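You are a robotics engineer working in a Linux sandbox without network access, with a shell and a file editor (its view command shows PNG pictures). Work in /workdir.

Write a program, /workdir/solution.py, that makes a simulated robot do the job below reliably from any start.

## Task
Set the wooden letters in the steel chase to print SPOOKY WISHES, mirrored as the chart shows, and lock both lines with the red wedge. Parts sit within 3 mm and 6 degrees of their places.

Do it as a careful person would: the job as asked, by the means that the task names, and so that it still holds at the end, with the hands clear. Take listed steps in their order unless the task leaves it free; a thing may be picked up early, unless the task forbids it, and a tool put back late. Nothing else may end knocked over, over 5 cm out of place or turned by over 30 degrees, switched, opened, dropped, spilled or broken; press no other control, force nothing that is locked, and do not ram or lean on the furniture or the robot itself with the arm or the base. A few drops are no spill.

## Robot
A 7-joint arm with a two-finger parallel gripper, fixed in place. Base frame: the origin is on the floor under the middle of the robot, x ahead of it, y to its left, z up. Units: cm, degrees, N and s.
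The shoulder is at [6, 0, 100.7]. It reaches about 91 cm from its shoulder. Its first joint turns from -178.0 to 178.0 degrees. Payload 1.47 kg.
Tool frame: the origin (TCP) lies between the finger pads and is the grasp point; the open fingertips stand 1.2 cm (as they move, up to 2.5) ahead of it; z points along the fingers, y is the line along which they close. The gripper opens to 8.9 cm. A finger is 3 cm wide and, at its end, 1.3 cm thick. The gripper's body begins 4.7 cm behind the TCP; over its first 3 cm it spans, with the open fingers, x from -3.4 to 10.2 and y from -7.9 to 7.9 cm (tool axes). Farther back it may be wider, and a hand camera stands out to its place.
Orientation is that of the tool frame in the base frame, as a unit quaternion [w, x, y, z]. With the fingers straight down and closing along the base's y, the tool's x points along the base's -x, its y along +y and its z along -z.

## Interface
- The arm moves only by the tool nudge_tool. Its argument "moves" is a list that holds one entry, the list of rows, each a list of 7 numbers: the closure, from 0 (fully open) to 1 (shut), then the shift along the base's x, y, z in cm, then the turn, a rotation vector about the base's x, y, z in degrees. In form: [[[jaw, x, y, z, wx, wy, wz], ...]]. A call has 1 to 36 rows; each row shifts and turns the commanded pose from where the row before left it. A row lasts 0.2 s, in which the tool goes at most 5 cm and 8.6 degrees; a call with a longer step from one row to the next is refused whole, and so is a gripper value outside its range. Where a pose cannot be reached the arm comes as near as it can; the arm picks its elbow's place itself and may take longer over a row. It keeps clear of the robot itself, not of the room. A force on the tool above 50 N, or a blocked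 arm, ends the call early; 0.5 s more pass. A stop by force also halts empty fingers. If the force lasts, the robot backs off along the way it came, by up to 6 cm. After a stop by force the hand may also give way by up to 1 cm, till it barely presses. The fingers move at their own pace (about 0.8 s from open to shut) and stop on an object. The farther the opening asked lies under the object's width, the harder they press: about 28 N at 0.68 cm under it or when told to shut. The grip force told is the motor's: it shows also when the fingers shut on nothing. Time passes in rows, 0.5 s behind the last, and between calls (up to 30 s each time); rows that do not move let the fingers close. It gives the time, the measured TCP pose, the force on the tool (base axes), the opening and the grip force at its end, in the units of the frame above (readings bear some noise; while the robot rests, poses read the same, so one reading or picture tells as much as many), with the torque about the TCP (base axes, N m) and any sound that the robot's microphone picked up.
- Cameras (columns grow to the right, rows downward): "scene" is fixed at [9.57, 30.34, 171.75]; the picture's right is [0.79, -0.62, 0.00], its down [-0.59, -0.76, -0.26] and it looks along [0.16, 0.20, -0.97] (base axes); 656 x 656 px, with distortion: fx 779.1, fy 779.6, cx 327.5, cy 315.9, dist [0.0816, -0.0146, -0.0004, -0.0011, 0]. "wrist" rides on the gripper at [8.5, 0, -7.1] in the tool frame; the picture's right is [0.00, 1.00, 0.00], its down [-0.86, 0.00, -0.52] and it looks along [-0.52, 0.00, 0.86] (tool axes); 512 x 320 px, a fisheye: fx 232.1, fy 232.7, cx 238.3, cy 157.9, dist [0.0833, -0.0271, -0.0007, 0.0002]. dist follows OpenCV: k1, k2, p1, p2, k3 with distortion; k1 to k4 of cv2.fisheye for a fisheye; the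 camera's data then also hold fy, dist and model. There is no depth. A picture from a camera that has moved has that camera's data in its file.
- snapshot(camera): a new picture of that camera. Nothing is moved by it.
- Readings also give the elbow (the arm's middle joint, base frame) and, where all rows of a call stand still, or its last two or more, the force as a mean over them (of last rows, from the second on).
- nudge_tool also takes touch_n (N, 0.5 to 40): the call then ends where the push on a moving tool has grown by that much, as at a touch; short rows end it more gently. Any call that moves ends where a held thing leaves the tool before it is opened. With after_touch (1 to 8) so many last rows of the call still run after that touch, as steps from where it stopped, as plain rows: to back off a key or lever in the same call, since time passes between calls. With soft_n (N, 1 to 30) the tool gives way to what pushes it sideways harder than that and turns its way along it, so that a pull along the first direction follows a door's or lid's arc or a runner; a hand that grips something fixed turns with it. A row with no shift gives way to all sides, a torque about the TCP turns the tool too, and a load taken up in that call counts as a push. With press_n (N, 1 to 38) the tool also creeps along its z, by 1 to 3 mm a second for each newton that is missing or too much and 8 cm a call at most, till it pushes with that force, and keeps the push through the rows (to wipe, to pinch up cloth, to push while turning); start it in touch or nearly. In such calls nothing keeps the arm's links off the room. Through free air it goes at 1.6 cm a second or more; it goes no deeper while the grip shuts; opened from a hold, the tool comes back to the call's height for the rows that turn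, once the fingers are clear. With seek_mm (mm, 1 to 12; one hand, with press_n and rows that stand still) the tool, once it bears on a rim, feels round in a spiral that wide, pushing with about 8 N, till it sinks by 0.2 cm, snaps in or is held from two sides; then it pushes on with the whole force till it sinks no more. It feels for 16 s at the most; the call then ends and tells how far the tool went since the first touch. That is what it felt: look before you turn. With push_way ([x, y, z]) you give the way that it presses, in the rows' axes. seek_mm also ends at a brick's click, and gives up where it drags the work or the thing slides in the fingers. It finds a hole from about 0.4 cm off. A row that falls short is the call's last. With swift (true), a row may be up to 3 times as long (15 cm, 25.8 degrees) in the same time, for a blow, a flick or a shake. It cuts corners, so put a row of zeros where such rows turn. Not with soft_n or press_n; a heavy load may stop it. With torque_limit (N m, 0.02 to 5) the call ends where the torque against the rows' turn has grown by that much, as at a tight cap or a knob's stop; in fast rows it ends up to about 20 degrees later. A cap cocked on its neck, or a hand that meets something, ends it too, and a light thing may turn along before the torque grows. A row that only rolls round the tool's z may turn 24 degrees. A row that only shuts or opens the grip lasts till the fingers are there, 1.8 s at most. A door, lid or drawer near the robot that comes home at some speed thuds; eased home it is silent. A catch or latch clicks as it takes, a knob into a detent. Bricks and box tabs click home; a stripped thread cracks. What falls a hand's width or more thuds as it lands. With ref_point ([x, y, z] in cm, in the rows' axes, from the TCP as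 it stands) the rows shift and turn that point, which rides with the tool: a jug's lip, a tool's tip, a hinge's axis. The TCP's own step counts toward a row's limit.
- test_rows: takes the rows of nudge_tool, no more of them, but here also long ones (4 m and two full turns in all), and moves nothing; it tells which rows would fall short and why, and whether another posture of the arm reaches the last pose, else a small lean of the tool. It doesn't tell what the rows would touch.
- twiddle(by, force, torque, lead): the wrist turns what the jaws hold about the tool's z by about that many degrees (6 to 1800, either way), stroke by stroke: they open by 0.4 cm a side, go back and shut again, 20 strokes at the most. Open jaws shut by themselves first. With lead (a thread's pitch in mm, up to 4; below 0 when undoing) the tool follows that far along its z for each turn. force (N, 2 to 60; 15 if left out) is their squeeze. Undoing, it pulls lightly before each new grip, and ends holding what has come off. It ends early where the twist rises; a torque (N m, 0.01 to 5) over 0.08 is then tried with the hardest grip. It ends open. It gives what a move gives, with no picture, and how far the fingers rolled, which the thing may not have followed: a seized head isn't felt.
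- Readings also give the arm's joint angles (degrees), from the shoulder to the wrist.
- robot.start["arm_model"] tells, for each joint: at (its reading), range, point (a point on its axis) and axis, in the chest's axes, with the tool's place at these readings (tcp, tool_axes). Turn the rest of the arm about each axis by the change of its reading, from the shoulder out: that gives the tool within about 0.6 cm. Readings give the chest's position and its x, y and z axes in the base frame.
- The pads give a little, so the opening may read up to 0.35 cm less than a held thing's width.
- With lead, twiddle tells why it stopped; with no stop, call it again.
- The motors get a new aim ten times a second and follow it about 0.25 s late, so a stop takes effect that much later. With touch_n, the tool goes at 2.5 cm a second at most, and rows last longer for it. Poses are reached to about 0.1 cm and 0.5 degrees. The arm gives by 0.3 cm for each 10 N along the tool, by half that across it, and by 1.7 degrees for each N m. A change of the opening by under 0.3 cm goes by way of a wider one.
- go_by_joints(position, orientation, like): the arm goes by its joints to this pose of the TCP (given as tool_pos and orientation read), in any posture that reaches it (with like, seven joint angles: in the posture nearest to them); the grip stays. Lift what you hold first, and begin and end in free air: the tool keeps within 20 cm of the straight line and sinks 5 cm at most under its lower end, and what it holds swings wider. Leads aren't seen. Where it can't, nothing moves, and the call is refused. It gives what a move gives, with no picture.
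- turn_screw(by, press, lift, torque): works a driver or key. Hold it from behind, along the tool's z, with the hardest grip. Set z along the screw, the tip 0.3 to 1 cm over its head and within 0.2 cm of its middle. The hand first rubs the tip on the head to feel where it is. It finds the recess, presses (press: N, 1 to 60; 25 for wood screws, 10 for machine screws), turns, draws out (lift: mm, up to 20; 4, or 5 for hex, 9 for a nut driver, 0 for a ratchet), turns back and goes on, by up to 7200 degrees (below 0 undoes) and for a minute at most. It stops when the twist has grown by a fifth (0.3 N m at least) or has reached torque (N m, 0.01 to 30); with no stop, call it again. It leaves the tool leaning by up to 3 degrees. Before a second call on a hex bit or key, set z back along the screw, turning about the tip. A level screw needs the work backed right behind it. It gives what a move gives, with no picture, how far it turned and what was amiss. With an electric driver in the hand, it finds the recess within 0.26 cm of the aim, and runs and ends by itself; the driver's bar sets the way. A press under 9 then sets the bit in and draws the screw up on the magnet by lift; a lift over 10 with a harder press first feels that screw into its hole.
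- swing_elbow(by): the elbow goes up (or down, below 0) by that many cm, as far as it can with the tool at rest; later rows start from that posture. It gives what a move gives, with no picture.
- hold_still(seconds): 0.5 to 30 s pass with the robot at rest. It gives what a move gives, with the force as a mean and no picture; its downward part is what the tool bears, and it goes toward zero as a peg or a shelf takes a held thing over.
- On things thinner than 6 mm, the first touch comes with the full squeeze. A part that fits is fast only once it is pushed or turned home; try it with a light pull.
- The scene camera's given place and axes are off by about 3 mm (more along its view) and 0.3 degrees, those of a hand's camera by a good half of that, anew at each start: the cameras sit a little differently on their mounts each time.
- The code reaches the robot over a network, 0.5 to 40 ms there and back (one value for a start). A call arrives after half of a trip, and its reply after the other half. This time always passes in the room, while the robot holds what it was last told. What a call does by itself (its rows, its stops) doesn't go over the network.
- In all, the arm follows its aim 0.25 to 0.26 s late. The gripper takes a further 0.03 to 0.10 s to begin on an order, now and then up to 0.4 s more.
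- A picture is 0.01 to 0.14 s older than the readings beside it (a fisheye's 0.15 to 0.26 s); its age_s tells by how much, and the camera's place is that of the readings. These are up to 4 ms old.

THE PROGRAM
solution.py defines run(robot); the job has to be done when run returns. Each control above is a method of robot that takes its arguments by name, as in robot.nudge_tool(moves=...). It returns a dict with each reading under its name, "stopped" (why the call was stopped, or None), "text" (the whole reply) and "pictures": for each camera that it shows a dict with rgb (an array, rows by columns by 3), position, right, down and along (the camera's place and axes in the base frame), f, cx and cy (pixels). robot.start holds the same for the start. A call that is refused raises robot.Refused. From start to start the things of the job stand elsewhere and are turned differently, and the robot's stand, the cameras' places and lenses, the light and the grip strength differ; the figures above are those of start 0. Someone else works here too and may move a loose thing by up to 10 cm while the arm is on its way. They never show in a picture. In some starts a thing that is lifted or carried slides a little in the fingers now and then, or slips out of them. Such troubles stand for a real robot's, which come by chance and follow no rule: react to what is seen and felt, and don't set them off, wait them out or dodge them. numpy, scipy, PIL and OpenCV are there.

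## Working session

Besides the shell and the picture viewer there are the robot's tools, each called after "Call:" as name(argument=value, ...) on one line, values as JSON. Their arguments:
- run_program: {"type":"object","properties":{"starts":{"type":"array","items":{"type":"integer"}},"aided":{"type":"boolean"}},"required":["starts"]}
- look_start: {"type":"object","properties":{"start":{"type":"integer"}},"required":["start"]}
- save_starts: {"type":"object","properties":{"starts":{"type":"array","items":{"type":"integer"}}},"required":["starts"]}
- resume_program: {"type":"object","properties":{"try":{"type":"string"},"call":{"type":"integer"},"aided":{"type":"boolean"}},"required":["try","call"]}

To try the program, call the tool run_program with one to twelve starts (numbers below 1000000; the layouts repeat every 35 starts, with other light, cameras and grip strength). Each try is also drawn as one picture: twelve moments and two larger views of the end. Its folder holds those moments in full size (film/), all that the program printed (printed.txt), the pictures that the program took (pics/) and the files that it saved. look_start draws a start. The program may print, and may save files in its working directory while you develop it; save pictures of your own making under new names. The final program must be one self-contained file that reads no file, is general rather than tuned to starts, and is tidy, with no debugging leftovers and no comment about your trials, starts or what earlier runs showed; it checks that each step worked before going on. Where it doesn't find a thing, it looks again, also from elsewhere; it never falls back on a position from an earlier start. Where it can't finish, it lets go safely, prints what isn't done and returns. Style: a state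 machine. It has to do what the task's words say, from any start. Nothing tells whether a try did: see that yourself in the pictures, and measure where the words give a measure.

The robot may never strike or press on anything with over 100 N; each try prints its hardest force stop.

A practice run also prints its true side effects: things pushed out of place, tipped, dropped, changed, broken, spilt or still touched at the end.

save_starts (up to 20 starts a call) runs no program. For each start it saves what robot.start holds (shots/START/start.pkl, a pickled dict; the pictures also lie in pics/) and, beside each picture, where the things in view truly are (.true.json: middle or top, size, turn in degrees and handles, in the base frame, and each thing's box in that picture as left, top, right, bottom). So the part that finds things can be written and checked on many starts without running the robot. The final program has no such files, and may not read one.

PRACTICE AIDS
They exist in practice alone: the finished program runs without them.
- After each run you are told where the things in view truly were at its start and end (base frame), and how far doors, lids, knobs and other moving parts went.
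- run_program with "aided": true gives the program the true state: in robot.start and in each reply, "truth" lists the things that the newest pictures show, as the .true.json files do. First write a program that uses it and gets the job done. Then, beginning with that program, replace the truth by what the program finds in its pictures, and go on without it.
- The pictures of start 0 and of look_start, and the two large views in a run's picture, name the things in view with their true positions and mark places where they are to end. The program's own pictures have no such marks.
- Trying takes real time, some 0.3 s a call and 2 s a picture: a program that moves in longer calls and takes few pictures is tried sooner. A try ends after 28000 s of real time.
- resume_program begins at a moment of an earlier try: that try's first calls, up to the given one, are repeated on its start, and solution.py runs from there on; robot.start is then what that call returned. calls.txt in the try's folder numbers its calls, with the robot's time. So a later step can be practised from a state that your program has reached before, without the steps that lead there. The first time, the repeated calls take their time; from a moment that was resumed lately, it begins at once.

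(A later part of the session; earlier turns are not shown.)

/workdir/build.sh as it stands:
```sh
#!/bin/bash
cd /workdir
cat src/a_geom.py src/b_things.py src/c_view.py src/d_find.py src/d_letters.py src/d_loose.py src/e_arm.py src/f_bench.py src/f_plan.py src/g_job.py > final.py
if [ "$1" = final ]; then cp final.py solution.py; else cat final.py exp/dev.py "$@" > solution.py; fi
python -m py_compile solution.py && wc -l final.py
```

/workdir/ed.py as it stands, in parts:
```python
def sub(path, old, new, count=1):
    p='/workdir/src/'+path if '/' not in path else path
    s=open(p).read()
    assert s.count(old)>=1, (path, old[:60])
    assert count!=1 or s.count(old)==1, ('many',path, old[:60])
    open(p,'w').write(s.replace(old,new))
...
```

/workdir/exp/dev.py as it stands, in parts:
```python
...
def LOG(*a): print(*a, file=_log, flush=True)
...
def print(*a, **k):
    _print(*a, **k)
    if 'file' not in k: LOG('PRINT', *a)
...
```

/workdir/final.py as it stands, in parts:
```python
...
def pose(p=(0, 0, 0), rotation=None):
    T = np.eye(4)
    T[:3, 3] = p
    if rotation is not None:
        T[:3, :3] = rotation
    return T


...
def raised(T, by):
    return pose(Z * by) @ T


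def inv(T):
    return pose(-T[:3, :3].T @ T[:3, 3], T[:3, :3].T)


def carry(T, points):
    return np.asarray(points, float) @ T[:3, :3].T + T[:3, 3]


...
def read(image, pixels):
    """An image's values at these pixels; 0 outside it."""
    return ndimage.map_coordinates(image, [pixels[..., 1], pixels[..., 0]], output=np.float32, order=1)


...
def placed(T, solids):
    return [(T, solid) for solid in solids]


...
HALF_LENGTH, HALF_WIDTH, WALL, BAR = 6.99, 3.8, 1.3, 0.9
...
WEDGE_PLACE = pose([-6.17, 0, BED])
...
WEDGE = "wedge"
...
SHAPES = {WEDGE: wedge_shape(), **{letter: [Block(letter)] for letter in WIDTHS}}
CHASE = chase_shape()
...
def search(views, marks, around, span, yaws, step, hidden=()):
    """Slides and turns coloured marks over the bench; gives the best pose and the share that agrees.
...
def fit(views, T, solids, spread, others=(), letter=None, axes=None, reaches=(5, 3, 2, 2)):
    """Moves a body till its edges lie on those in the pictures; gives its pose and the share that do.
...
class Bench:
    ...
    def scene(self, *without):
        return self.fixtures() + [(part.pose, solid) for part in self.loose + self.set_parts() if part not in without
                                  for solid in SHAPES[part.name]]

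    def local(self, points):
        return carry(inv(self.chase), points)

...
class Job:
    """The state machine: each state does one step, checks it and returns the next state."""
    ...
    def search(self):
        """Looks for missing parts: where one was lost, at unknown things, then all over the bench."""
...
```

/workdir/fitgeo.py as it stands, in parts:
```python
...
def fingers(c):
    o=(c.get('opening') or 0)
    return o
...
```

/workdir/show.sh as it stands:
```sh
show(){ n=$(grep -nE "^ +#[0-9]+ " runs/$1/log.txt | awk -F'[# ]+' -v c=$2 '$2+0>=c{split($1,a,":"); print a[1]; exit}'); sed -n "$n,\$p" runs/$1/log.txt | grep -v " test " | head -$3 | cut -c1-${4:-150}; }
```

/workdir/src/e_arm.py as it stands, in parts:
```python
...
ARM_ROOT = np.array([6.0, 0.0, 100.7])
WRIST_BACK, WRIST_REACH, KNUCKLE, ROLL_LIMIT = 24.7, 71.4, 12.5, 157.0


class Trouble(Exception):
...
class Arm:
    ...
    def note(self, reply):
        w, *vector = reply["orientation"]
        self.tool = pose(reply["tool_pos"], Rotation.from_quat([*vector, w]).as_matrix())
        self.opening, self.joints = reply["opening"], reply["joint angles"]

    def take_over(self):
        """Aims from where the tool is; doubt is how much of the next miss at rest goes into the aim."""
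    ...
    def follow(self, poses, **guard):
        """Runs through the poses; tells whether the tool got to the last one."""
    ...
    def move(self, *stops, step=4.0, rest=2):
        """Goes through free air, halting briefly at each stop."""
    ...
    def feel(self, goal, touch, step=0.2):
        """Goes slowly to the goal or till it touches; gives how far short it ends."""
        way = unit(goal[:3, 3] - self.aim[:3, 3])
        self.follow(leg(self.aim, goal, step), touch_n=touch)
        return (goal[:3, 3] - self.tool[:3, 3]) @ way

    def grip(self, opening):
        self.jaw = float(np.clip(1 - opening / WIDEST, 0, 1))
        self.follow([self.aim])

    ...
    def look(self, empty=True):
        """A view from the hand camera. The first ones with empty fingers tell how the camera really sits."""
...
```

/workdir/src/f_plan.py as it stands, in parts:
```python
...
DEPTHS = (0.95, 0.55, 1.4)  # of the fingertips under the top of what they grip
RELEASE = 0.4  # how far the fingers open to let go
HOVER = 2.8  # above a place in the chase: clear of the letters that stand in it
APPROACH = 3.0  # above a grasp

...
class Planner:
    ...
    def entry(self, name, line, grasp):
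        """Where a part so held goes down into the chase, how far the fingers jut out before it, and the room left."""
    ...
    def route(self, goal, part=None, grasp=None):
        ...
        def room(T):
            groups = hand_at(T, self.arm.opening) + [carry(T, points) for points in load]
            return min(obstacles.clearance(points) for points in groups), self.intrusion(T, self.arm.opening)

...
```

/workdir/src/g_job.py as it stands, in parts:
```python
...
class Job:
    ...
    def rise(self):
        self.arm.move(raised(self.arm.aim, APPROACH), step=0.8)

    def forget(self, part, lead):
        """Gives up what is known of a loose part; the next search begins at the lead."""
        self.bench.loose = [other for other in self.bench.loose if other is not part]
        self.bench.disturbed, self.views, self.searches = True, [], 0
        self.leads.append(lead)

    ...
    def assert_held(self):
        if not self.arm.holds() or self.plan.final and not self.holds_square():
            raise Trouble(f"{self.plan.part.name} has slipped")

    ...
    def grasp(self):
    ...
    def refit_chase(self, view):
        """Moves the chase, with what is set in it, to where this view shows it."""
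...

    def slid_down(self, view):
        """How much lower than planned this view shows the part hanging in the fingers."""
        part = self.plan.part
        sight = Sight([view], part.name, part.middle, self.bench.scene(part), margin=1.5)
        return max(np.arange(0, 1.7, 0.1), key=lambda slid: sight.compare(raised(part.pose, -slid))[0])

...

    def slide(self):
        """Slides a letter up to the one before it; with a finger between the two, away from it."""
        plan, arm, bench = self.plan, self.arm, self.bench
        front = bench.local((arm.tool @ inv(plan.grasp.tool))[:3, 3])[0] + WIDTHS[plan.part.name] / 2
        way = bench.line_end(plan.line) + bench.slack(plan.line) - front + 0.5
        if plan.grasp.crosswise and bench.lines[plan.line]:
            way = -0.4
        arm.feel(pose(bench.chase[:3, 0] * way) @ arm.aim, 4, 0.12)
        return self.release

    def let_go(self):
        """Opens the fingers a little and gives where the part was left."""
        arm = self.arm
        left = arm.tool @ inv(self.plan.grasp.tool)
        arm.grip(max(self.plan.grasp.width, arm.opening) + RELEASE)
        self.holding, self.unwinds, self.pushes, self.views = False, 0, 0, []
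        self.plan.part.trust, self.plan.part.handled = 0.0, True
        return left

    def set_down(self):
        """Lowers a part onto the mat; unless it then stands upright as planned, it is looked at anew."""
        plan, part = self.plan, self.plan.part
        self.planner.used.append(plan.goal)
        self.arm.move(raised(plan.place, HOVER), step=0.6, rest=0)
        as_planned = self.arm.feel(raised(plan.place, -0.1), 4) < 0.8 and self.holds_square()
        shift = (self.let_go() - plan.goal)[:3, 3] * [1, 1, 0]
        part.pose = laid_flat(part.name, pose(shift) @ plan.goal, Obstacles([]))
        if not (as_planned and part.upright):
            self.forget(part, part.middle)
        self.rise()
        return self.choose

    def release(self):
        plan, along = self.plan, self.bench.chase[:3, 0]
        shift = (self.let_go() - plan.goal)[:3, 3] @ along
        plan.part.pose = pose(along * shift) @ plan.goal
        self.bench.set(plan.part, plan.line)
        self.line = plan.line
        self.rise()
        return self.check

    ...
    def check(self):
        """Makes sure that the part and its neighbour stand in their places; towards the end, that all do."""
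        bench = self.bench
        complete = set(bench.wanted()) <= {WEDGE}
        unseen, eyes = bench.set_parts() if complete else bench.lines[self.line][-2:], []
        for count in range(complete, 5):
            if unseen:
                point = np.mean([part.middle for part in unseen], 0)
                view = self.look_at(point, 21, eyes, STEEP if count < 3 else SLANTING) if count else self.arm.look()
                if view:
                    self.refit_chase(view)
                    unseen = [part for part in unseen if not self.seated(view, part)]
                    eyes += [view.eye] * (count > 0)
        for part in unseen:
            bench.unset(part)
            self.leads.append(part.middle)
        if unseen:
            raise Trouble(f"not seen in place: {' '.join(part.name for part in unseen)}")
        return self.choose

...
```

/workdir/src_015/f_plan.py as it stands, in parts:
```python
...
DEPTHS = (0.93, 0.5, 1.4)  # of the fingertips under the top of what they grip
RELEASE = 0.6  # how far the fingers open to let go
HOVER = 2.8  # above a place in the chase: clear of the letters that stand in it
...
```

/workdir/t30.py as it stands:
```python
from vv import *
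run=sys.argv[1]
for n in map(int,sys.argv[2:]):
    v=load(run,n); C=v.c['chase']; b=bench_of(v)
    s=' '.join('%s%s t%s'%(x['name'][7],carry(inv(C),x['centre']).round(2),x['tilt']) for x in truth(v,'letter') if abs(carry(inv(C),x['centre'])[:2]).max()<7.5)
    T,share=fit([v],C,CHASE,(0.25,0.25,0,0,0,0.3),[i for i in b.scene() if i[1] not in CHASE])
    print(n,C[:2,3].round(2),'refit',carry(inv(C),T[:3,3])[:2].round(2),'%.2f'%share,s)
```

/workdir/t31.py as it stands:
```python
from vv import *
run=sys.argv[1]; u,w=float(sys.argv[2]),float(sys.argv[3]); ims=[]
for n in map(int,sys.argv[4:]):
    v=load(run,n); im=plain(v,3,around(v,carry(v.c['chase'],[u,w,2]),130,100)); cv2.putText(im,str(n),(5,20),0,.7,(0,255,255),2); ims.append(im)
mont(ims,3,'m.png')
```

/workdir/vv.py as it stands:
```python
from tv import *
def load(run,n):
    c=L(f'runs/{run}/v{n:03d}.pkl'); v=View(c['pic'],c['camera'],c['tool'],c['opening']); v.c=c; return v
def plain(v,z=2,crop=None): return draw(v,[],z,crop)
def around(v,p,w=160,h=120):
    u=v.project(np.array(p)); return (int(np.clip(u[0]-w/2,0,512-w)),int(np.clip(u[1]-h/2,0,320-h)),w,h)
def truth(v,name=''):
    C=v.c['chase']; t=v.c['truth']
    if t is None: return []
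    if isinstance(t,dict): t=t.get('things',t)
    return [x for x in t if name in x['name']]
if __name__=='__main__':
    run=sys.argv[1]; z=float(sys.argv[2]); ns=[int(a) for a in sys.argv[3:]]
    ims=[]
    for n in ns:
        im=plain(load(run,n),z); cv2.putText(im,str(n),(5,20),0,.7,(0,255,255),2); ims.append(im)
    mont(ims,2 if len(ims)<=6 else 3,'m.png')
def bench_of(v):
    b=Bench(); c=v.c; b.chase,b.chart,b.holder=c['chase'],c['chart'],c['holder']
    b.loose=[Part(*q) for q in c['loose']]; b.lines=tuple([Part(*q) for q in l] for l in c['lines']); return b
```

View /workdir/m.png

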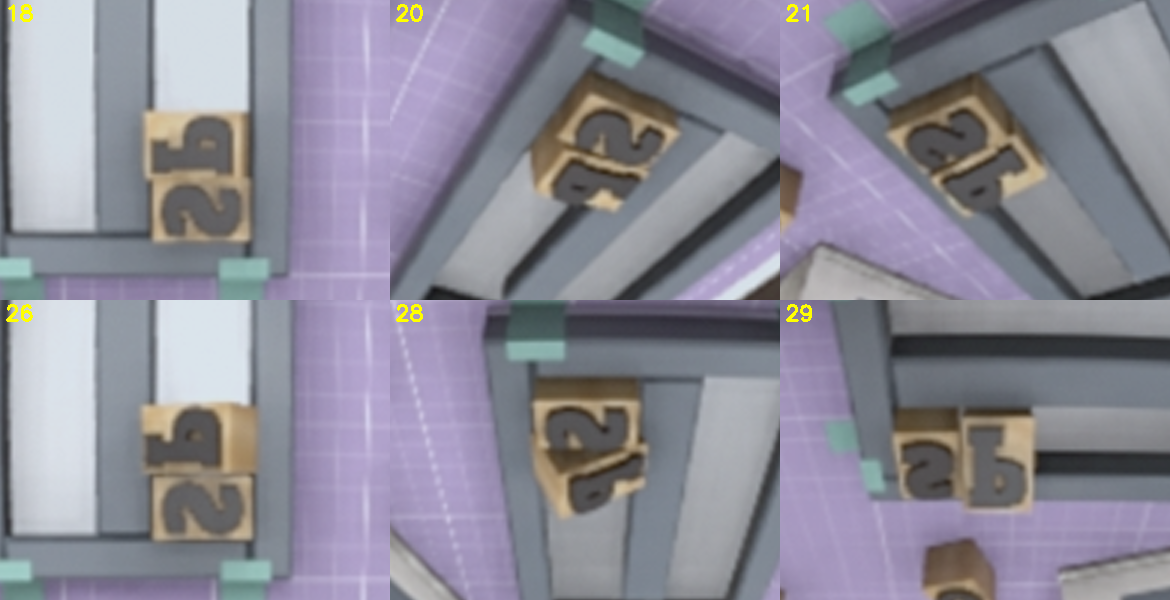

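```bash
cd /workdir && cat > t32.py <<'E'
from vv import *
import glob,os
for d in sorted(glob.glob('runs/031_*'))+sorted(glob.glob('runs/026_start17*')):
    run=os.path.basename(d); n=len(glob.glob(d+'/v*.pkl')); v=load(run,n); b=bench_of(v); C=b.chase
    T,share=fit([v],C,CHASE,(0.25,0.25,0,0,0,0.3),[i for i in b.scene() if i[1] not in CHASE]+placed(C@WEDGE_PLACE,SHAPES[WEDGE]))
    out=[]
    for dz in (0,0.4):
        W,s=fit([v],raised(T@WEDGE_PLACE,dz),SHAPES[WEDGE],(0.2,0.2,0.2,0,0,2),b.scene()); out.append('%s %.2f'%(carry(inv(T@WEDGE_PLACE),W[:3,3]).round(2),s))
    print(run[-3:],*out)
for n in (101,102,103):
    v=load('031_start195',n); x=truth(v,'wedge')[0]; print(n,carry(inv(v.tool),x['centre']).round(2),x['tilt'])
E
python t32.py
```

```text
175 [0.04 0.06 0.12] 0.97 [0.08 0.06 0.24] 0.95
176 [ 0.03 -0.    0.03] 0.95 [ 0.06 -0.    0.12] 0.89
177 [0.03 0.02 0.06] 0.90 [0.07 0.02 0.16] 0.91
179 [ 0.07 -0.03  0.1 ] 0.95 [ 0.1  -0.03  0.2 ] 0.95
180 [ 0.01 -0.07  0.03] 0.84 [ 0.07 -0.08  0.18] 0.90
190 [0.08 0.06 0.13] 0.95 [0.11 0.06 0.22] 0.90
192 [0.05 0.04 0.03] 0.90 [0.1  0.04 0.14] 0.89
195 [ 0.05 -0.04  0.08] 0.92 [ 0.09 -0.04  0.18] 0.89
197 [0.1  0.02 0.16] 0.86 [0.11 0.02 0.26] 0.67
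200 [0. 0. 0.] 0.00 [-0.   0.   0.4] 0.00
205 [ 0.02 -0.08  0.08] 0.97 [ 0.07 -0.09  0.19] 0.95
207 [0.06 0.04 0.12] 0.95 [0.1  0.05 0.24] 0.90
171 [0.15 0.07 0.11] 1.00 [0.18 0.07 0.2 ] 0.94
173 [ 0.2  -0.1   0.15] 1.00 [ 0.25 -0.11  0.3 ] 1.00
174 [ 0.07 -0.02  0.1 ] 1.00 [ 0.1  -0.02  0.19] 0.97
101 [-0.19 -0.17  5.91] 0
102 [-0.19 -0.05  3.56] 0
103 [-0.25 -0.09  3.5 ] 1
```

```bash
cd /workdir && python - <<'E'
from ed import sub, between
s=open('src/g_job.py').read()
a=s.index('    def slid_down(self, view):'); b=s.index('    def slide(self):')
s=s[:a]+'''    def walled_in(self):
        """Whether a letter that stopped early is in its line all the same, having slid down in the fingers."""
        arm, rest = self.arm, self.arm.aim
        arm.move(raised(rest, 0.4), step=0.4, rest=0)
        inside = arm.feel(pose(-0.9 * self.bench.chase[:3, 1]) @ arm.aim, 4) > 0.4
        arm.move(raised(rest, 0.4), step=0.4, rest=0)
        return inside and arm.feel(rest, 8) < 0.3

    def insert(self):
        """Aims anew at the part's place and lowers it by feel; if it bears on the rim, a little to either side."""
        plan, part, arm = self.plan, self.plan.part, self.arm
        view = arm.look(empty=False)
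        part.pose, self.line = view.tool @ inv(plan.grasp.tool), plan.line or 0
        self.refit_chase(view)
        plan.goal = self.planner.entry(part.name, plan.line, plan.grasp)[0]
        for side in (0, -0.3, 0.3):
            seat = pose(side * self.bench.chase[:3, 1]) @ plan.place
            arm.move(raised(seat, HOVER), step=0.6, rest=0)
            short = arm.feel(raised(seat, 0.1), 8)
            if short < 0.8 and part.name == WEDGE:
                short = arm.feel(raised(arm.aim, seat[2, 3] - arm.aim[2, 3] - 0.9), 20, 0.1) - 0.7
            self.assert_held()
            if short < 0.55 or part.name != WEDGE and self.walled_in():
                return self.release if part.name == WEDGE else self.slide
            arm.move(raised(arm.aim, seat[2, 3] + HOVER - arm.aim[2, 3]), step=0.6)
        self.tries += 1
        return self.put_aside

'''+s[b:]
open('src/g_job.py','w').write(s)
sub('src/g_job.py','''        plan, arm, bench = self.plan, self.arm, self.bench
        front =''','''        plan, arm, bench = self.plan, self.arm, self.bench
        arm.ease()
        front =''')
sub('src/g_job.py','''        """Opens the fingers a little and gives where the part was left."""
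        arm = self.arm
''','''        """Opens the fingers a little, with no push to the side left, and gives where the part was left."""
        arm = self.arm
        arm.ease()
''')
sub('src/g_job.py','''            self.forget(part, part.middle)
        self.rise()
        return self.choose
''','''            self.forget(part, part.middle)
        self.rise()
        return self.check if self.tries else self.choose
''')
sub('src/g_job.py','''        self.line = plan.line
        self.rise()''','''        self.rise()''')
sub('src/g_job.py','''        for count in range(complete, 5):
''','''        at_hand = not complete and np.linalg.norm(bench.local(self.arm.aim[:3, 3])[:2]) < HALF_LENGTH + 2
        for count in range(0 if at_hand else 1, 5):
''')
sub('src/e_arm.py','''        self.opening, self.joints = reply["opening"], reply["joint angles"]
''','''        self.opening, self.joints = reply["opening"], reply["joint angles"]
        self.side_load = np.multiply(reply["ft_force"], [1, 1, 0])
''')
sub('src/e_arm.py','''    def grip(self, opening):''','''    def ease(self):
        """Gives way to what pushes the tool sideways."""
        for _ in range(3):
            if np.linalg.norm(self.side_load) > 1.8:
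                self.follow([pose(self.side_load / STIFFNESS) @ self.aim] * 2)

    def grip(self, opening):''')
sub('src/e_arm.py','''24.7, 71.4, 12.5, 157.0
''','''24.7, 71.4, 12.5, 157.0
STIFFNESS = 20.0  # N per cm, sideways at a held part
''')
sub('src/f_plan.py','RELEASE = 0.4','RELEASE = 0.6')
E
./build.sh; grep -n "RELEASE" src/*.py; cat t3.py | head -40 | cut -c1-200
```

```text
1984 final.py
src/f_plan.py:6:RELEASE = 0.6  # how far the fingers open to let go
src/f_plan.py:151:            opening = plan.grasp.width + RELEASE * (not (plan.final and plan.grasp.crosswise))
src/g_job.py:322:        arm.grip(max(self.plan.grasp.width, arm.opening) + RELEASE)
from tv import *
from types import SimpleNamespace as NS
W=L('world010.pkl')
def world(s):
    C,K,H,Tw=W[s]; b=Bench(); b.chase,b.chart,b.holder=C,K,H
    for x in json.load(open(f'shots/{s}/pics/000_scene.true.json'))['things']:
        if 'letter' in x['name']: b.loose.append(Part(x['name'].split()[1].upper(),level([*x['centre'][:2],75],x['yaw'])))
        if 'wedge' in x['name']: b.loose.append(Part(WEDGE,Tw if x['tilt']>5 else level([*x['centre'][:2],x['foot_top_z'][0]],x['yaw'])))
    return b
def play(b,only=None):
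    arm=NS(aim=b.chase@down([20,0,20],270,22),opening=4.,can_reach=lambda st:True,bent_back=False); P=Planner(arm,b); out=[]
    for _ in range(24):
        if not b.wanted(): break
        name,line=next(iter(b.wanted().items())); part=[p for p in b.loose if p.name==name][0]
        t0=time.time(); plan=P.plan_for(part); dt=time.time()-t0
        if not plan: out.append(name+' NONE'); break
        g=plan.grasp.tool; pit=np.degrees(np.arcsin(plan.pick[2,0])); nv=''
        if name=='S': nv=next(('' if d==15.5 else ' v%d'%d for d in (15.5,18,22) if P.viewpoint(part.middle,d,(),STEEP) is not None),' NOVIEW')
        r1=None
        try:
            arm.opening=plan.opening; r1=P.route(raised(plan.pick,APPROACH)); arm.aim=raised(plan.pick,APPROACH); arm.opening=plan.grasp.width
            r2=P.route(raised(plan.goal@g,HOVER),part,plan.grasp); arm.aim=raised(plan.goal@g,HOVER); hh=max((T@inv(g))[2,3] for T in r2)-75
        except Trouble: hh=-1-(r1 is not None)
        intr=P.intrusion(plan.pick,plan.opening)
        out.append('%s%s%s%d%s%s%s%s'%(name[0],'' if plan.final else '>mat','x' if abs(g[1,1])<.7 else '|',round(pit),' h%.0f'%hh if hh>8 or hh<0 else '',' i%.1f'%intr if intr>.3 else '',nv,' %.0fs'%d
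        if plan.final:
            b.loose.remove(part)
            if line is None: b.wedge=part
            else: part.pose=b.in_line(line,b.line_end(line)-WIDTHS[name]/2); b.lines[line].append(part)
            if only: break
        else: part.pose=plan.goal; part.handled=True
    return ', '.join(out)
if __name__=='__main__':
  for s in [int(a) for a in sys.argv[1:]] or W: print(s,play(world(s)),flush=True)
```

```bash
cd /workdir && timeout 500 python t3.py 5 15 22 26 2>&1 | cut -c1-250; cat > exp/slid.py <<'E'

_rng = np.random.default_rng(); _grasp0 = Job.grasp; _refit0 = Job.refit_chase
def _grasp1(self):
    if self.plan.final and _rng.random() < 0.3:
        dz = _rng.uniform(0.45, 0.7); self.plan.pick = raised(self.plan.pick, dz); LOG('PRINT HIGH %.2f' % dz)
    return _grasp0(self)
_grasp1.__name__ = 'grasp'; Job.grasp = _grasp1
def _refit1(self, view):
    _refit0(self, view)
    if self.holding and _rng.random() < 0.6:
        dv = _rng.choice([-1, 1]) * _rng.uniform(0.15, 0.35); self.bench.chase = self.bench.chase @ pose([0, dv, 0]); LOG('PRINT OFF %.2f' % dv); self._dv = dv
    else: self._dv = 0
Job.refit_chase = _refit1
_rel0 = Job.release
def _rel1(self):
    self.bench.chase = self.bench.chase @ pose([0, -self._dv, 0]); self.plan.goal = pose(-self._dv * self.bench.chase[:3, 1]) @ self.plan.goal; self._dv = 0
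    return _rel0(self)
_rel1.__name__ = 'release'; Job.release = _rel1
E
./build.sh exp/slid.py
```

```text
5 S>mat|45, S|0, P|-20, O|30, O|60, Kx0, Y>mat|0, Yx0, W|0, I|10, S|0, H|0, E|30, S|0, w|0
15 Sx10, P|45, Ox20, Ox0, Kx0, Y>mat|20, Yx0, W|0, Ix20, S|-10, H>mat|60 10s, H|10 h8, E|0, S|10, w|0
22 S|0, P|10, O|30, O|10, K|-20, Y>matx20, Y|20, W|0, I|0, S|0, H|0, Ex10, S|20, w|20
26 S|0, P|-10, O|0, O|0, K|0, Y|0, W|0, I|30, S|10, H|0, E|0, S|10, w|0
1984 final.py
```

Call:
run_program(starts=[215,217,225,233], aided=true)

```text
start 215: the program ran to its end; ended at 981 s after 657 calls; force stops 0; side effects: none; picture: runs/032_start215/film.png
truly, at the start (base frame, cm): letter s block middle [34.6, 65.0, 76.2], turned 17.0 degrees; letter p block middle [18.8, 48.1, 76.2], turned 61.0 degrees; letter o block middle [15.4, 51.8, 76.2], turned 69.0 degrees; letter o block middle [48.9, 44.9, 76.2], turned -108.0 degrees; letter k block middle [41.5, 46.5, 76.2], turned -118.0 degrees; letter y block middle [25.5, 62.1, 76.2], turned 112.0 degrees; letter w block middle [35.6, 29.5, 76.2], turned -157.0 degrees; letter i block middle [50.4, 39.5, 76.2], turned -123.0 degrees; letter s block middle [32.9, 35.0, 76.2], turned -173.0 degrees; letter h block middle [33.4, 55.6, 76.2], turned 176.0 degrees; letter e block middle [42.7, 32.2, 76.2], turned -54.0 degrees; letter s block middle [26.7, 50.8, 76.2], turned -95.0 degrees; locking wedge middle [35.1, 42.2, 77.0], turned -146.0 degrees
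truly, at the end (base frame, cm): letter s block middle [7.5, 64.6, 76.7], turned -45.0 degrees; letter p block middle [16.8, 61.8, 76.7], turned -45.0 degrees; letter o block middle [15.4, 63.3, 76.7], turned 135.0 degrees; letter o block middle [13.9, 64.8, 76.7], turned -45.0 degrees; letter k block middle [12.4, 66.3, 76.7], turned -45.0 degrees; letter y block middle [10.9, 67.9, 76.7], turned -45.0 degrees; letter w block middle [14.4, 57.6, 76.7], turned -45.0 degrees; letter i block middle [12.9, 59.2, 76.7], turned -45.0 degrees; letter s block middle [18.1, 60.5, 76.7], turned -45.0 degrees; letter h block middle [10.3, 61.7, 76.7], turned 135.0 degrees; letter e block middle [8.8, 63.2, 76.7], turned -45.0 degrees; letter s block middle [11.7, 60.3, 76.7], turned -45.0 degrees; locking wedge middle [7.8, 67.5, 77.5], turned -45.0 degrees; type chart middle [12.1, 77.8, 83.1], turned -44.0 degrees; pen pot middle [44.9, 64.0, 79.9], turned 135.0 degrees; swing lid middle [45.5, 84.5, 88.7], turned to 0.0 degrees (shut 0.0, open 80.0)
truly, parts that move: desk lamp switch slides from 0 (shut) to 2 (open) mm: -0 at the start, -0 to -0 on the way, -0 at the end; swing lid turns from 0 (shut) to 80 (open) degrees: 0 at the start, 0 to 0 on the way, 0 at the end
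check: not seen in place: H
SPOOKY WISHES is set and locked.
time 981 calls 657 views 92

start 217: the program ran to its end; ended at 589 s after 403 calls; force stops 0; side effects: none; picture: runs/032_start217/film.png
truly, at the start (base frame, cm): letter s block middle [15.6, 51.8, 76.2], turned -43.0 degrees; letter p block middle [41.1, 45.8, 76.2], turned 25.0 degrees; letter o block middle [49.3, 37.8, 76.2], turned -151.0 degrees; letter o block middle [39.1, 55.7, 76.2], turned -13.0 degrees; letter k block middle [25.2, 44.1, 76.2], turned -113.0 degrees; letter y block middle [28.4, 56.3, 76.2], turned 105.0 degrees; letter w block middle [50.5, 44.6, 76.2], turned -7.0 degrees; letter i block middle [45.9, 48.9, 76.2], turned 39.0 degrees; letter s block middle [35.4, 29.3, 76.2], turned 61.0 degrees; letter h block middle [29.9, 69.5, 76.2], turned 61.0 degrees; letter e block middle [27.6, 49.2, 76.2], turned 115.0 degrees; letter s block middle [32.7, 52.2, 76.2], turned 178.0 degrees; locking wedge middle [32.9, 41.5, 77.0], turned -179.0 degrees
truly, at the end (base frame, cm): letter s block middle [11.8, 60.3, 76.7], turned -45.0 degrees; letter p block middle [16.9, 61.8, 76.7], turned -45.0 degrees; letter o block middle [14.0, 64.8, 76.7], turned -45.0 degrees; letter o block middle [15.5, 63.3, 76.7], turned 135.0 degrees; letter k block middle [12.5, 66.3, 76.7], turned -45.0 degrees; letter y block middle [10.9, 67.8, 76.7], turned -45.0 degrees; letter w block middle [14.4, 57.6, 76.7], turned -45.0 degrees; letter i block middle [12.9, 59.2, 76.7], turned 135.0 degrees; letter s block middle [18.2, 60.5, 76.7], turned -45.0 degrees; letter h block middle [10.3, 61.8, 76.7], turned 135.0 degrees; letter e block middle [8.8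, 63.2, 76.7], turned -45.0 degrees; letter s block middle [7.5, 64.6, 76.7], turned -45.0 degrees; locking wedge middle [7.8, 67.5, 77.5], turned -45.0 degrees; type chart middle [11.5, 79.8, 83.1], turned -30.0 degrees; pen pot middle [44.9, 64.0, 79.9], turned 135.0 degrees; swing lid middle [45.5, 84.5, 88.7], turned to 0.0 degrees (shut 0.0, open 80.0)
truly, parts that move: desk lamp switch slides from 0 (shut) to 2 (open) mm: -0 at the start, -0 to -0 on the way, -0 at the end; swing lid turns from 0 (shut) to 80 (open) degrees: 0 at the start, 0 to 0 on the way, 0 at the end
SPOOKY WISHES is set and locked.
time 588 calls 403 views 58

start 225: the program ran to its end; ended at 782 s after 501 calls; force stops 0; side effects: none; picture: runs/032_start225/film.png
truly, at the start (base frame, cm): letter s block middle [47.8, 38.7, 76.2], turned 92.0 degrees; letter p block middle [31.0, 43.2, 76.2], turned -128.0 degrees; letter o block middle [38.7, 47.9, 76.2], turned 168.0 degrees; letter o block middle [31.2, 29.9, 76.2], turned 174.0 degrees; letter k block middle [27.4, 34.8, 76.2], turned 60.0 degrees; letter y block middle [23.8, 54.1, 76.2], turned 162.0 degrees; letter w block middle [25.2, 45.4, 76.2], turned 19.0 degrees; letter i block middle [31.0, 55.5, 76.2], turned 161.0 degrees; letter s block middle [18.5, 46.6, 76.2], turned 88.0 degrees; letter h block middle [28.2, 58.9, 76.2], turned -55.0 degrees; letter e block middle [21.6, 38.4, 76.2], turned 43.0 degrees; letter s block middle [39.1, 33.4, 76.2], turned 21.0 degrees; locking wedge middle [36.3, 39.6, 77.0], turned 94.0 degrees; desk lamp middle [63.9, 56.2, 97.8], turned 135.0 degrees
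truly, at the end (base frame, cm): letter s block middle [7.5, 57.5, 76.7], turned -45.0 degrees; letter p block middle [16.9, 54.8, 76.7], turned -45.0 degrees; letter o block middle [14.0, 57.7, 76.7], turned 135.0 degrees; letter o block middle [15.5, 56.2, 76.7], turned -45.0 degrees; letter k block middle [12.4, 59.2, 76.7], turned -45.0 degrees; letter y block middle [10.9, 60.7, 76.7], turned -45.0 degrees; letter w block middle [14.5, 50.6, 76.7], turned -45.0 degrees; letter i block middle [12.9, 52.1, 76.7], turned 135.0 degrees; letter s block middle [11.8, 53.2, 76.7], turned -45.0 degrees; letter h block middle [10.3, 54.7, 76.7], turned 135.0 degrees; letter e block middle [8.8, 56.2, 76.7], turned -45.0 degrees; letter s block middle [18.2, 53.5, 76.7], turned -45.0 degrees; locking wedge middle [7.9, 60.5, 77.5], turned 135.0 degrees; type chart middle [14.1, 68.3, 83.1], turned -45.0 degrees; pen pot middle [44.9, 56.9, 79.9], turned 135.0 degrees; swing lid middle [45.5, 77.4, 88.7], turned to 0.0 degrees (shut 0.0, open 80.0)
truly, parts that move: desk lamp switch slides from 0 (shut) to 2 (open) mm: -0 at the start, -0 to -0 on the way, -0 at the end; swing lid turns from 0 (shut) to 80 (open) degrees: 0 at the start, 0 to 0 on the way, 0 at the end
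SPOOKY WISHES is set and locked.
time 782 calls 501 views 71

start 233: the program ran to its end; ended at 716 s after 480 calls; force stops 0; side effects: none; picture: runs/032_start233/film.png
truly, at the start (base frame, cm): letter s block middle [29.3, 48.0, 76.2], turned -47.0 degrees; letter p block middle [31.0, 55.0, 76.2], turned 170.0 degrees; letter o block middle [50.9, 47.9, 76.2], turned 99.0 degrees; letter o block middle [38.0, 61.4, 76.2], turned -67.0 degrees; letter k block middle [27.4, 68.7, 76.2], turned -22.0 degrees; letter y block middle [42.6, 55.8, 76.2], turned -147.0 degrees; letter w block middle [18.2, 54.7, 76.2], turned 138.0 degrees; letter i block middle [36.5, 67.6, 76.2], turned -145.0 degrees; letter s block middle [31.4, 71.8, 76.2], turned -107.0 degrees; letter h block middle [36.2, 46.8, 76.2], turned -93.0 degrees; letter e block middle [29.0, 60.8, 76.2], turned 39.0 degrees; letter s block middle [32.4, 41.8, 76.2], turned -57.0 degrees; locking wedge middle [44.9, 39.9, 77.4], turned -45.0 degrees
truly, at the end (base frame, cm): letter s block middle [11.0, 68.1, 76.7], turned -45.0 degrees; letter p block middle [20.4, 65.4, 76.7], turned -45.0 degrees; letter o block middle [17.5, 68.3, 76.7], turned -45.0 degrees; letter o block middle [19.0, 66.8, 76.7], turned -45.0 degrees; letter k block middle [16.0, 69.8, 76.7], turned -45.0 degrees; letter y block middle [14.5, 71.4, 76.7], turned -45.0 degrees; letter w block middle [18.0, 61.1, 76.7], turned -45.0 degrees; letter i block middle [16.4, 62.7, 76.7], turned -45.0 degrees; letter s block middle [15.3, 63.8, 76.7], turned -45.0 degrees; letter h block middle [13.8, 65.3, 76.7], turned -45.0 degrees; letter e block middle [12.3, 66.8, 76.7], turned -45.0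 degrees; letter s block middle [21.8, 64.0, 76.7], turned -45.0 degrees; locking wedge middle [11.4, 70.9, 77.5], turned 135.0 degrees; type chart middle [17.9, 83.0, 83.1], turned -32.0 degrees; pen pot middle [48.4, 67.5, 79.9], turned 135.0 degrees; swing lid middle [49.1, 88.0, 88.7], turned to 0.0 degrees (shut 0.0, open 80.0)
truly, parts that move: desk lamp switch slides from 0 (shut) to 2 (open) mm: -0 at the start, -0 to -0 on the way, -0 at the end; swing lid turns from 0 (shut) to 80 (open) degrees: 0 at the start, 0 to 0 on the way, 0 at the end
bring: the arm was stopped on its way
SPOOKY WISHES is set and locked.
time 716 calls 480 views 68
```

```bash
cd /workdir && rm -rf runs/*/pics; cat > ins.py <<'E'
import glob,re,sys
for d in sorted(glob.glob('runs/%s*/log.txt'%sys.argv[1])):
    L=open(d).read().split('\n'); out=[]; high=''
    for i,l in enumerate(L):
        if l.startswith('PRINT HIGH'): high='H'+l.split()[2][1:]
        if l.startswith('INSERT'):
            s=l.split()[1][0]+high+':'; high=''; j=i+1; fmax=0
            while j<len(L) and not re.match('CHECK|PUT_ASIDE|RECOVER',L[j]):
                x=L[j]; j+=1
                if x.startswith('PRINT OFF'): s+='o'+x.split()[2]
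                elif re.search(r's n\d+ 8 ',x): s+='v' if 'stopped' not in x else 't'
                elif re.search(r's n\d+ 4 ',x) and 'SLIDE' not in ''.join(L[i:j]): s+='w' if 'stopped' in x else '_'
                elif re.search(r's n2  ',x) and j>i+4: s+='e'
            out.append(s+{'C':'','P':'!ASIDE','R':'!REC'}[L[j][0]])
    print(d[5:17],' '.join(o for o in out if not re.fullmatch(r'\w:v',o)))
E
python ins.py 032; ./lg.sh 032_start215 | sed 's/<<#[0-9]* \(OFF\|HIGH\)[^>]*>>//g' | cut -c1-900
```

```text
032_start215 SH.49:o-0.24veee P:o0.18t_eveeeee O:ve O:o-0.25t_et_evee K:o0.35t_eve YH.54:vee WH.60:o0.25t_etwev I:o-0.19veee S:o-0.16t_et_v H:ve EH.67:tweveee H:o0.28t_ev EH.58:o-0.18tweve SH.63:o-0.35vee w:o-0.33veee
032_start217 S:o0.22t_ev P:o-0.34vee O:o-0.26t_et_ve OH.46:v K:o0.19v Y:o0.27t_eve WH.56:vee I:ve S:o0.16v HH.48:o0.32t_ev EH.51:twev S:o-0.22veeeee w:o0.34teve
032_start225 S:o-0.30vee P:o-0.24ve O:o-0.33v O:o0.18v K:ve YH.69:teee W:o-0.23vee IH.62:o0.30t_et S:o0.16v HH.63:o-0.21teee EH.70:o-0.25twevee S:o0.16t_eveee w:vee
032_start233 P:o-0.26ve O:ve O:o0.33t_evee K:o0.19t_ev Y:vee WH.45:ve IH.47:o-0.20v HH.67:o0.19t_evwevet_!ASIDE H:o-0.26veee E:vee S:o-0.23vee w:o0.21tevee
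032_start215: [wedge] sea[wedge 0.87 err 0.1 t0/0] stu #43 S [0.94S f0.010]|0  i (-0.05) #66 P [0.87P]|20 i (0.06) O|30 #118 O [0.90O]|60 i (-0.05) #152 K [0.95K]x0 i (1.96) clo(-0.01) #189 Y [0.95Y]|0>mat set #207 Y [0.98Y]x0  i(1.68) clo(0.04) #239 W [0.93W]|0  i (0.07) #269 I [0.96I]|10 i (0.04) stu #297 S [0.92S f0.007]|0 i (0.04) H|0 #350 E [0.92E]|30  i che <<#395 check: not seen in place: H>> rec sea[H] sea[H 0.59 err 0.3 t90/90] #484 E [0.82K][0.94E]|0>mat set #505 H |70>mat set #522 H [0.91H]|0 i (0.04) #548 E [0.93E]|0  i (0.04) stu #579 S [0.95S f0.002]|45>mat set unw #605 S [0.95S f0.002]|0  i (-0.07) #630 wedge |0 i (0.06) <<#657 DONE>> <<#657 time 981 calls 657 views 92>>
```

```bash
cd /workdir && . ./show.sh; show 032_start215 352 32 150; grep -n "view" runs/032_start215/log.txt | awk -F'[# ]+' '$2>325 && $2<400' | tr -s ' ' | tr '\n' ' '
```

```text
    #352 525s n1  [-1.08 -2.37  7.35] yaw -0.0 tilt 180 F [ 0. -0.  0.] op 4.17 J [ 58 -49  68 -22]  
    #354 530s n19  [43.71 -0.12  7.12] yaw -8.6 tilt 151 F [ 0. -1.  0.] op 4.17 J [ 77 -39  51 -69]  
    #355 view 46 
      read_block 0.92 E [43.46 -0.19 -0.  ] yaw -9.7 tilt 0 flip 0.253
  plan E [43.46 -0.19 -0.  ] yaw -9.7 tilt 0 | G [0.26 0.   4.05] yaw -0.0 tilt 30.0 op 4.2 | goal [-2.91 -2.35  0.5 ] yaw 0.0 tilt 0 True cpu 1.5
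PRINT HIGH 0.67
GRASP E
    #358 533s n6  [43.76 -0.27  7.81] yaw -9.6 tilt 150 F [ 1. -0.  0.] op 4.17 J [ 78 -39  51 -68]  
    #359 535s n9 5 [43.81 -0.21  4.59] yaw -9.6 tilt 150 F [ 0.  1. -0.] op 4.17 J [ 74 -41  48 -69]  
    #360 537s n1  [43.79 -0.23  4.6 ] yaw -9.6 tilt 150 F [-0.  0. -1.] op 2.78 J [ 74 -41  48 -69]  
    #361 538s n5  [43.78 -0.24  7.62] yaw -9.6 tilt 150 F [-0.  0. -1.] op 2.78 J [ 78 -38  50 -69]  
BRING E
    #363 543s n19  [-2.57 -2.22  7.17] yaw -0.2 tilt 150 F [-1.  0. -1.] op 2.78 J [ 63 -44  32 -30]  
INSERT E
    #364 view 47 
    #365 544s n2  [-2.62 -2.36  7.27] yaw -0.3 tilt 150 F [-1.  0.  1.] op 2.78 J [ 63 -44  32 -30]  
    #366 548s n14 8 [-2.54 -2.33  5.25] yaw -0.4 tilt 150 F [-1. -0.  1.] op 2.78 J [ 61 -45  30 -30] stopped in row 14: the force on the tool changed
    #367 549s n3  [-2.57 -2.22  5.54] yaw -0.4 tilt 150 F [-0.  0. -0.] op 2.78 J [ 61 -45  30 -30]  
    #368 550s n5 4 [-2.45 -2.24  5.52] yaw -0.1 tilt 150 F [-0.  0. -0.] op 2.78 J [ 61 -45  30 -30] stopped in row 3: the force on the tool changed b
    #369 551s n2  [-2.78 -2.23  5.63] yaw 0.1 tilt 150 F [-0.  3.  0.] op 2.78 J [ 61 -44  30 -30]  
    #370 552s n3 8 [-2.68 -2.44  5.4 ] yaw -0.1 tilt 149 F [0. 2. 1.] op 2.78 J [ 61 -45  30 -30]  
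SLIDE E
    #371 553s n2  [-2.73 -2.4   5.18] yaw -0.1 tilt 150 F [-2.  1.  0.] op 2.78 J [ 61 -45  30 -31]  
    #372 554s n2  [-2.83 -2.27  5.4 ] yaw -0.2 tilt 150 F [ 1. -0.  0.] op 2.78 J [ 61 -44  30 -30]  
    #373 556s n9 4 [-1.92 -2.46  5.34] yaw 0.0 tilt 149 F [-2.  0.  1.] op 2.78 J [ 61 -45  30 -31]  
RELEASE E
    #374 557s n2  [-1.93 -2.42  5.34] yaw -0.0 tilt 150 F [-2.  0. -0.] op 2.78 J [ 61 -44  30 -31]  
    #375 558s n1  [-2.03 -2.32  5.24] yaw -0.0 tilt 150 F [ 1.  0. -1.] op 3.37 J [ 61 -44  30 -31]  
    #376 560s n7  [-2.06 -2.24  8.28] yaw -0.0 tilt 150 F [-0. -1.  0.] op 3.37 J [ 64 -42  33 -32]  
CHECK E
    #377 view 48 
    #380 562s n9  [ 4.84 -2.45 12.94] yaw -0.2 tilt 158 F [ 0. -0. -0.] op 3.37 J [ 72 -38  44 -34]  
397: #329 view 42  404: #334 view 43  415: #343 view 44  425: #350 view 45  432: #355 view 46  444: #364 view 47  460: #377 view 48  462: #381 view 49  464: #385 view 50  466: #389 view 51  470: #395 view 52  476: #399 view 53  
```

```bash
cd /workdir && python t30.py 032_start215 45 47 48 49 | cut -c1-330 | sed 's/ [spoky]\[[^]]*2\.[2-4][0-9]* *1\.7 *\] t0//g'; python t31.py 032_start215 -2 -2.3 45 47 49
```

```text
45 [12.18 63.14] refit [0.06 0.05] 0.87 w[ 5.51 -2.32  1.7 ] t0 i[ 3.24 -2.33  1.7 ] t0 h[-0.29 -2.35  1.7 ] t0
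47 [12.25 63.14] refit [ 0.05 -0.11] 0.89 w[ 5.45 -2.38  1.7 ] t0 i[ 3.33 -2.39  1.7 ] t0 h[-0.7  -2.33  2.1 ] t31 e[-2.97 -2.2   3.7 ] t2
48 [12.21 63.03] refit [-0.07  0.06] 0.77 o[2.12 2.53 1.7 ] t0 o[0.   2.52 1.7 ] t0 w[ 5.4  -2.27  1.7 ] t0 i[ 3.2 -2.2  1.7] t0 h[-0.47 -2.22  1.7 ] t90 e[-2.52 -2.3   1.7 ] t0
49 [12.2  63.12] refit [0.05 0.01] 0.79 w[ 5.46 -2.35  1.7 ] t0 i[ 3.27 -2.28  1.7 ] t0 h[-0.41 -2.28  1.7 ] t90 e[-2.46 -2.35  1.7 ] t0
```

View /workdir/m.png

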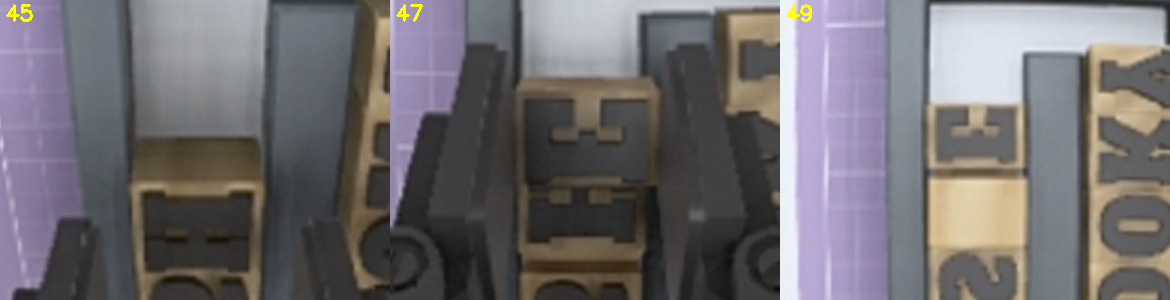

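```bash
cd /workdir && python - <<'E'
from ed import sub
sub('src/f_plan.py','''HOVER = 2.8  # above a place in the chase: clear of the letters that stand in it
''','''HOVER = 3.7  # above a place in the chase: clear of the letters that stand in it
SAG = 0.5  # allowance for a carried part that slides down in the fingers
''')
sub('src/f_plan.py','[carry(T, points) for points in load]','[carry(T, points) - SAG * Z for points in load]')
E
./build.sh exp/slid.py; timeout 550 python t3.py 5 15 22 32 2>&1 | cut -c1-250
```

```text
1985 final.py
5 S>mat|45, S|0, P|-20, O|30, O|60, Kx0, Y>mat|0, Yx0, W|0, I|10, S|0, H|0, E|30, S|0, w|0
15 Sx10, P|45, Ox20, Ox0, Kx0, Y>mat|20, Yx0 h9, W|0, Ix20, S|-10, H>mat|60 10s, H|10, E|0, S|10, w|0
22 S|0, P|10, O|30, O|10, K|-20, Y>matx20, Y|20, W|0, I|0, S|0, H|0, Ex10, S|20, w|20
32 S>mat|60, S|-10, P|10, O|0, O|10, K|0, Y|-10, W|0, Ix0, S|0, H|0 h9, E|0, S|10 h9, w|0
```

```bash
cd /workdir && grep -n "test" runs/031_start197/log.txt | wc -l; grep "test" runs/031_start197/log.txt | sed -n '5p;100p;300p' | cut -c1-190; . ./show.sh; n=$(grep -n "^APPROACH Y" runs/031_start197/log.txt | head -1 | cut -d: -f1); sed -n "$((n-1)),\$p" runs/031_start197/log.txt | grep -v " test " | head -24 | cut -c1-175
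```

```text
395
    #166 test row 1, 2 (row 1: the arm is stretched; short by 2.2 cm and 14.0 degrees; another posture of the arm reaches the last pose)
    #261 test row 1, 2, 6 (row 1: the arm is stretched; short by 2.3 cm and 16.0 degrees; another posture of the arm reaches the last pose)
    #461 test row 1, 2 (row 1: the arm is stretched; short by 2.7 cm and 11.0 degrees; another posture of the arm reaches the last pose)
  plan Y [11.65 13.72  0.  ] yaw -161.2 tilt 0 | G [-0.77  0.56  3.57] yaw -35.9 tilt 30.0 op 4.8 | goal [17.5 -1.   0. ] yaw -107.1 tilt 0 False cpu 10.1
APPROACH Y
    #541 260s n1  [-1.98  2.44  7.84] yaw 179.8 tilt 160 F [-0.  0. -0.] op 4.81 J [123  73  73 100]  
    #543 263s n10  [12.57 13.26  6.43] yaw 162.8 tilt 150 F [-0. -2.  0.] op 4.81 J [125  85  67  93]  
    #544 view 29 
      read_block 0.96 Y [11.86 13.59  0.  ] yaw -162.1 tilt 0 flip 0.958
    #560 267s n27  [12.37 11.34  8.05] yaw -165.5 tilt 169 F [-1. -0. -1.] op 4.81 J [121  68  89  90]  SHORT
PRINT approach: the arm was stopped on its way
RECOVER Y
    #561 269s n7  [12.47 11.18 11.04] yaw -165.7 tilt 169 F [0. 1. 1.] op 4.81 J [130  58  89  90]  
CHOOSE 
SEARCH 
    #568 274s n21  [11.7   8.43 15.3 ] yaw -90.0 tilt 158 F [ 0.  0. -0.] op 4.81 J [120  44  52   9]  
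    #569 view 30 
  loose S[40. 13.]0/0.82 I[21. -5.]0/0.88 W[26.  3.]0/0.86 S[20.  7.]0/0.85 H[10. -6.]0/0.80 E[10.  7.]0/0.84 wedge[39.  2.]0/0.00 Y[12. 14.]0/0.87 missing []
CHOOSE 
  plan Y [11.66 13.74  0.  ] yaw -161.4 tilt 0 | G [0.   0.25 3.56] yaw 90.0 tilt 20.0 op 3.4 | goal [17.5 -1.   0. ] yaw -152.1 tilt 0 False cpu 2.4
APPROACH Y
    #571 279s n1  [11.71  8.44 15.31] yaw -90.0 tilt 158 F [ 0.  1. -0.] op 3.4 J [120  44  52   9]  
    #573 282s n12  [11.78 13.41  6.39] yaw -71.5 tilt 160 F [-0. -0. -0.] op 3.4 J [132  52  48 -14]  
    #574 view 31 
      read_block 0.96 Y [11.66 13.62  0.  ] yaw -160.3 tilt 0 flip 0.964
  plan Y [11.66 13.62  0.  ] yaw -160.3 tilt 0 | G [0.   0.25 3.56] yaw 90.0 tilt 20.0 op 3.4 | goal [17.5 -1.   0. ] yaw -152.1 tilt 0 False cpu 3.9
GRASP Y
```

```bash
cd /workdir && sed -i 's/_rng.random() < 0.3:/_rng.random() < 0.4:/; s/_rng.random() < 0.6:/_rng.random() < 0.3:/' exp/slid.py && ./build.sh exp/slid.py; rm -rf runs/024_* runs/025_* runs/029_* runs/030_*; df -h /workdir | tail -1
```

```text
1985 final.py
/dev/vda        252G  3.5G   78G   5% /
```

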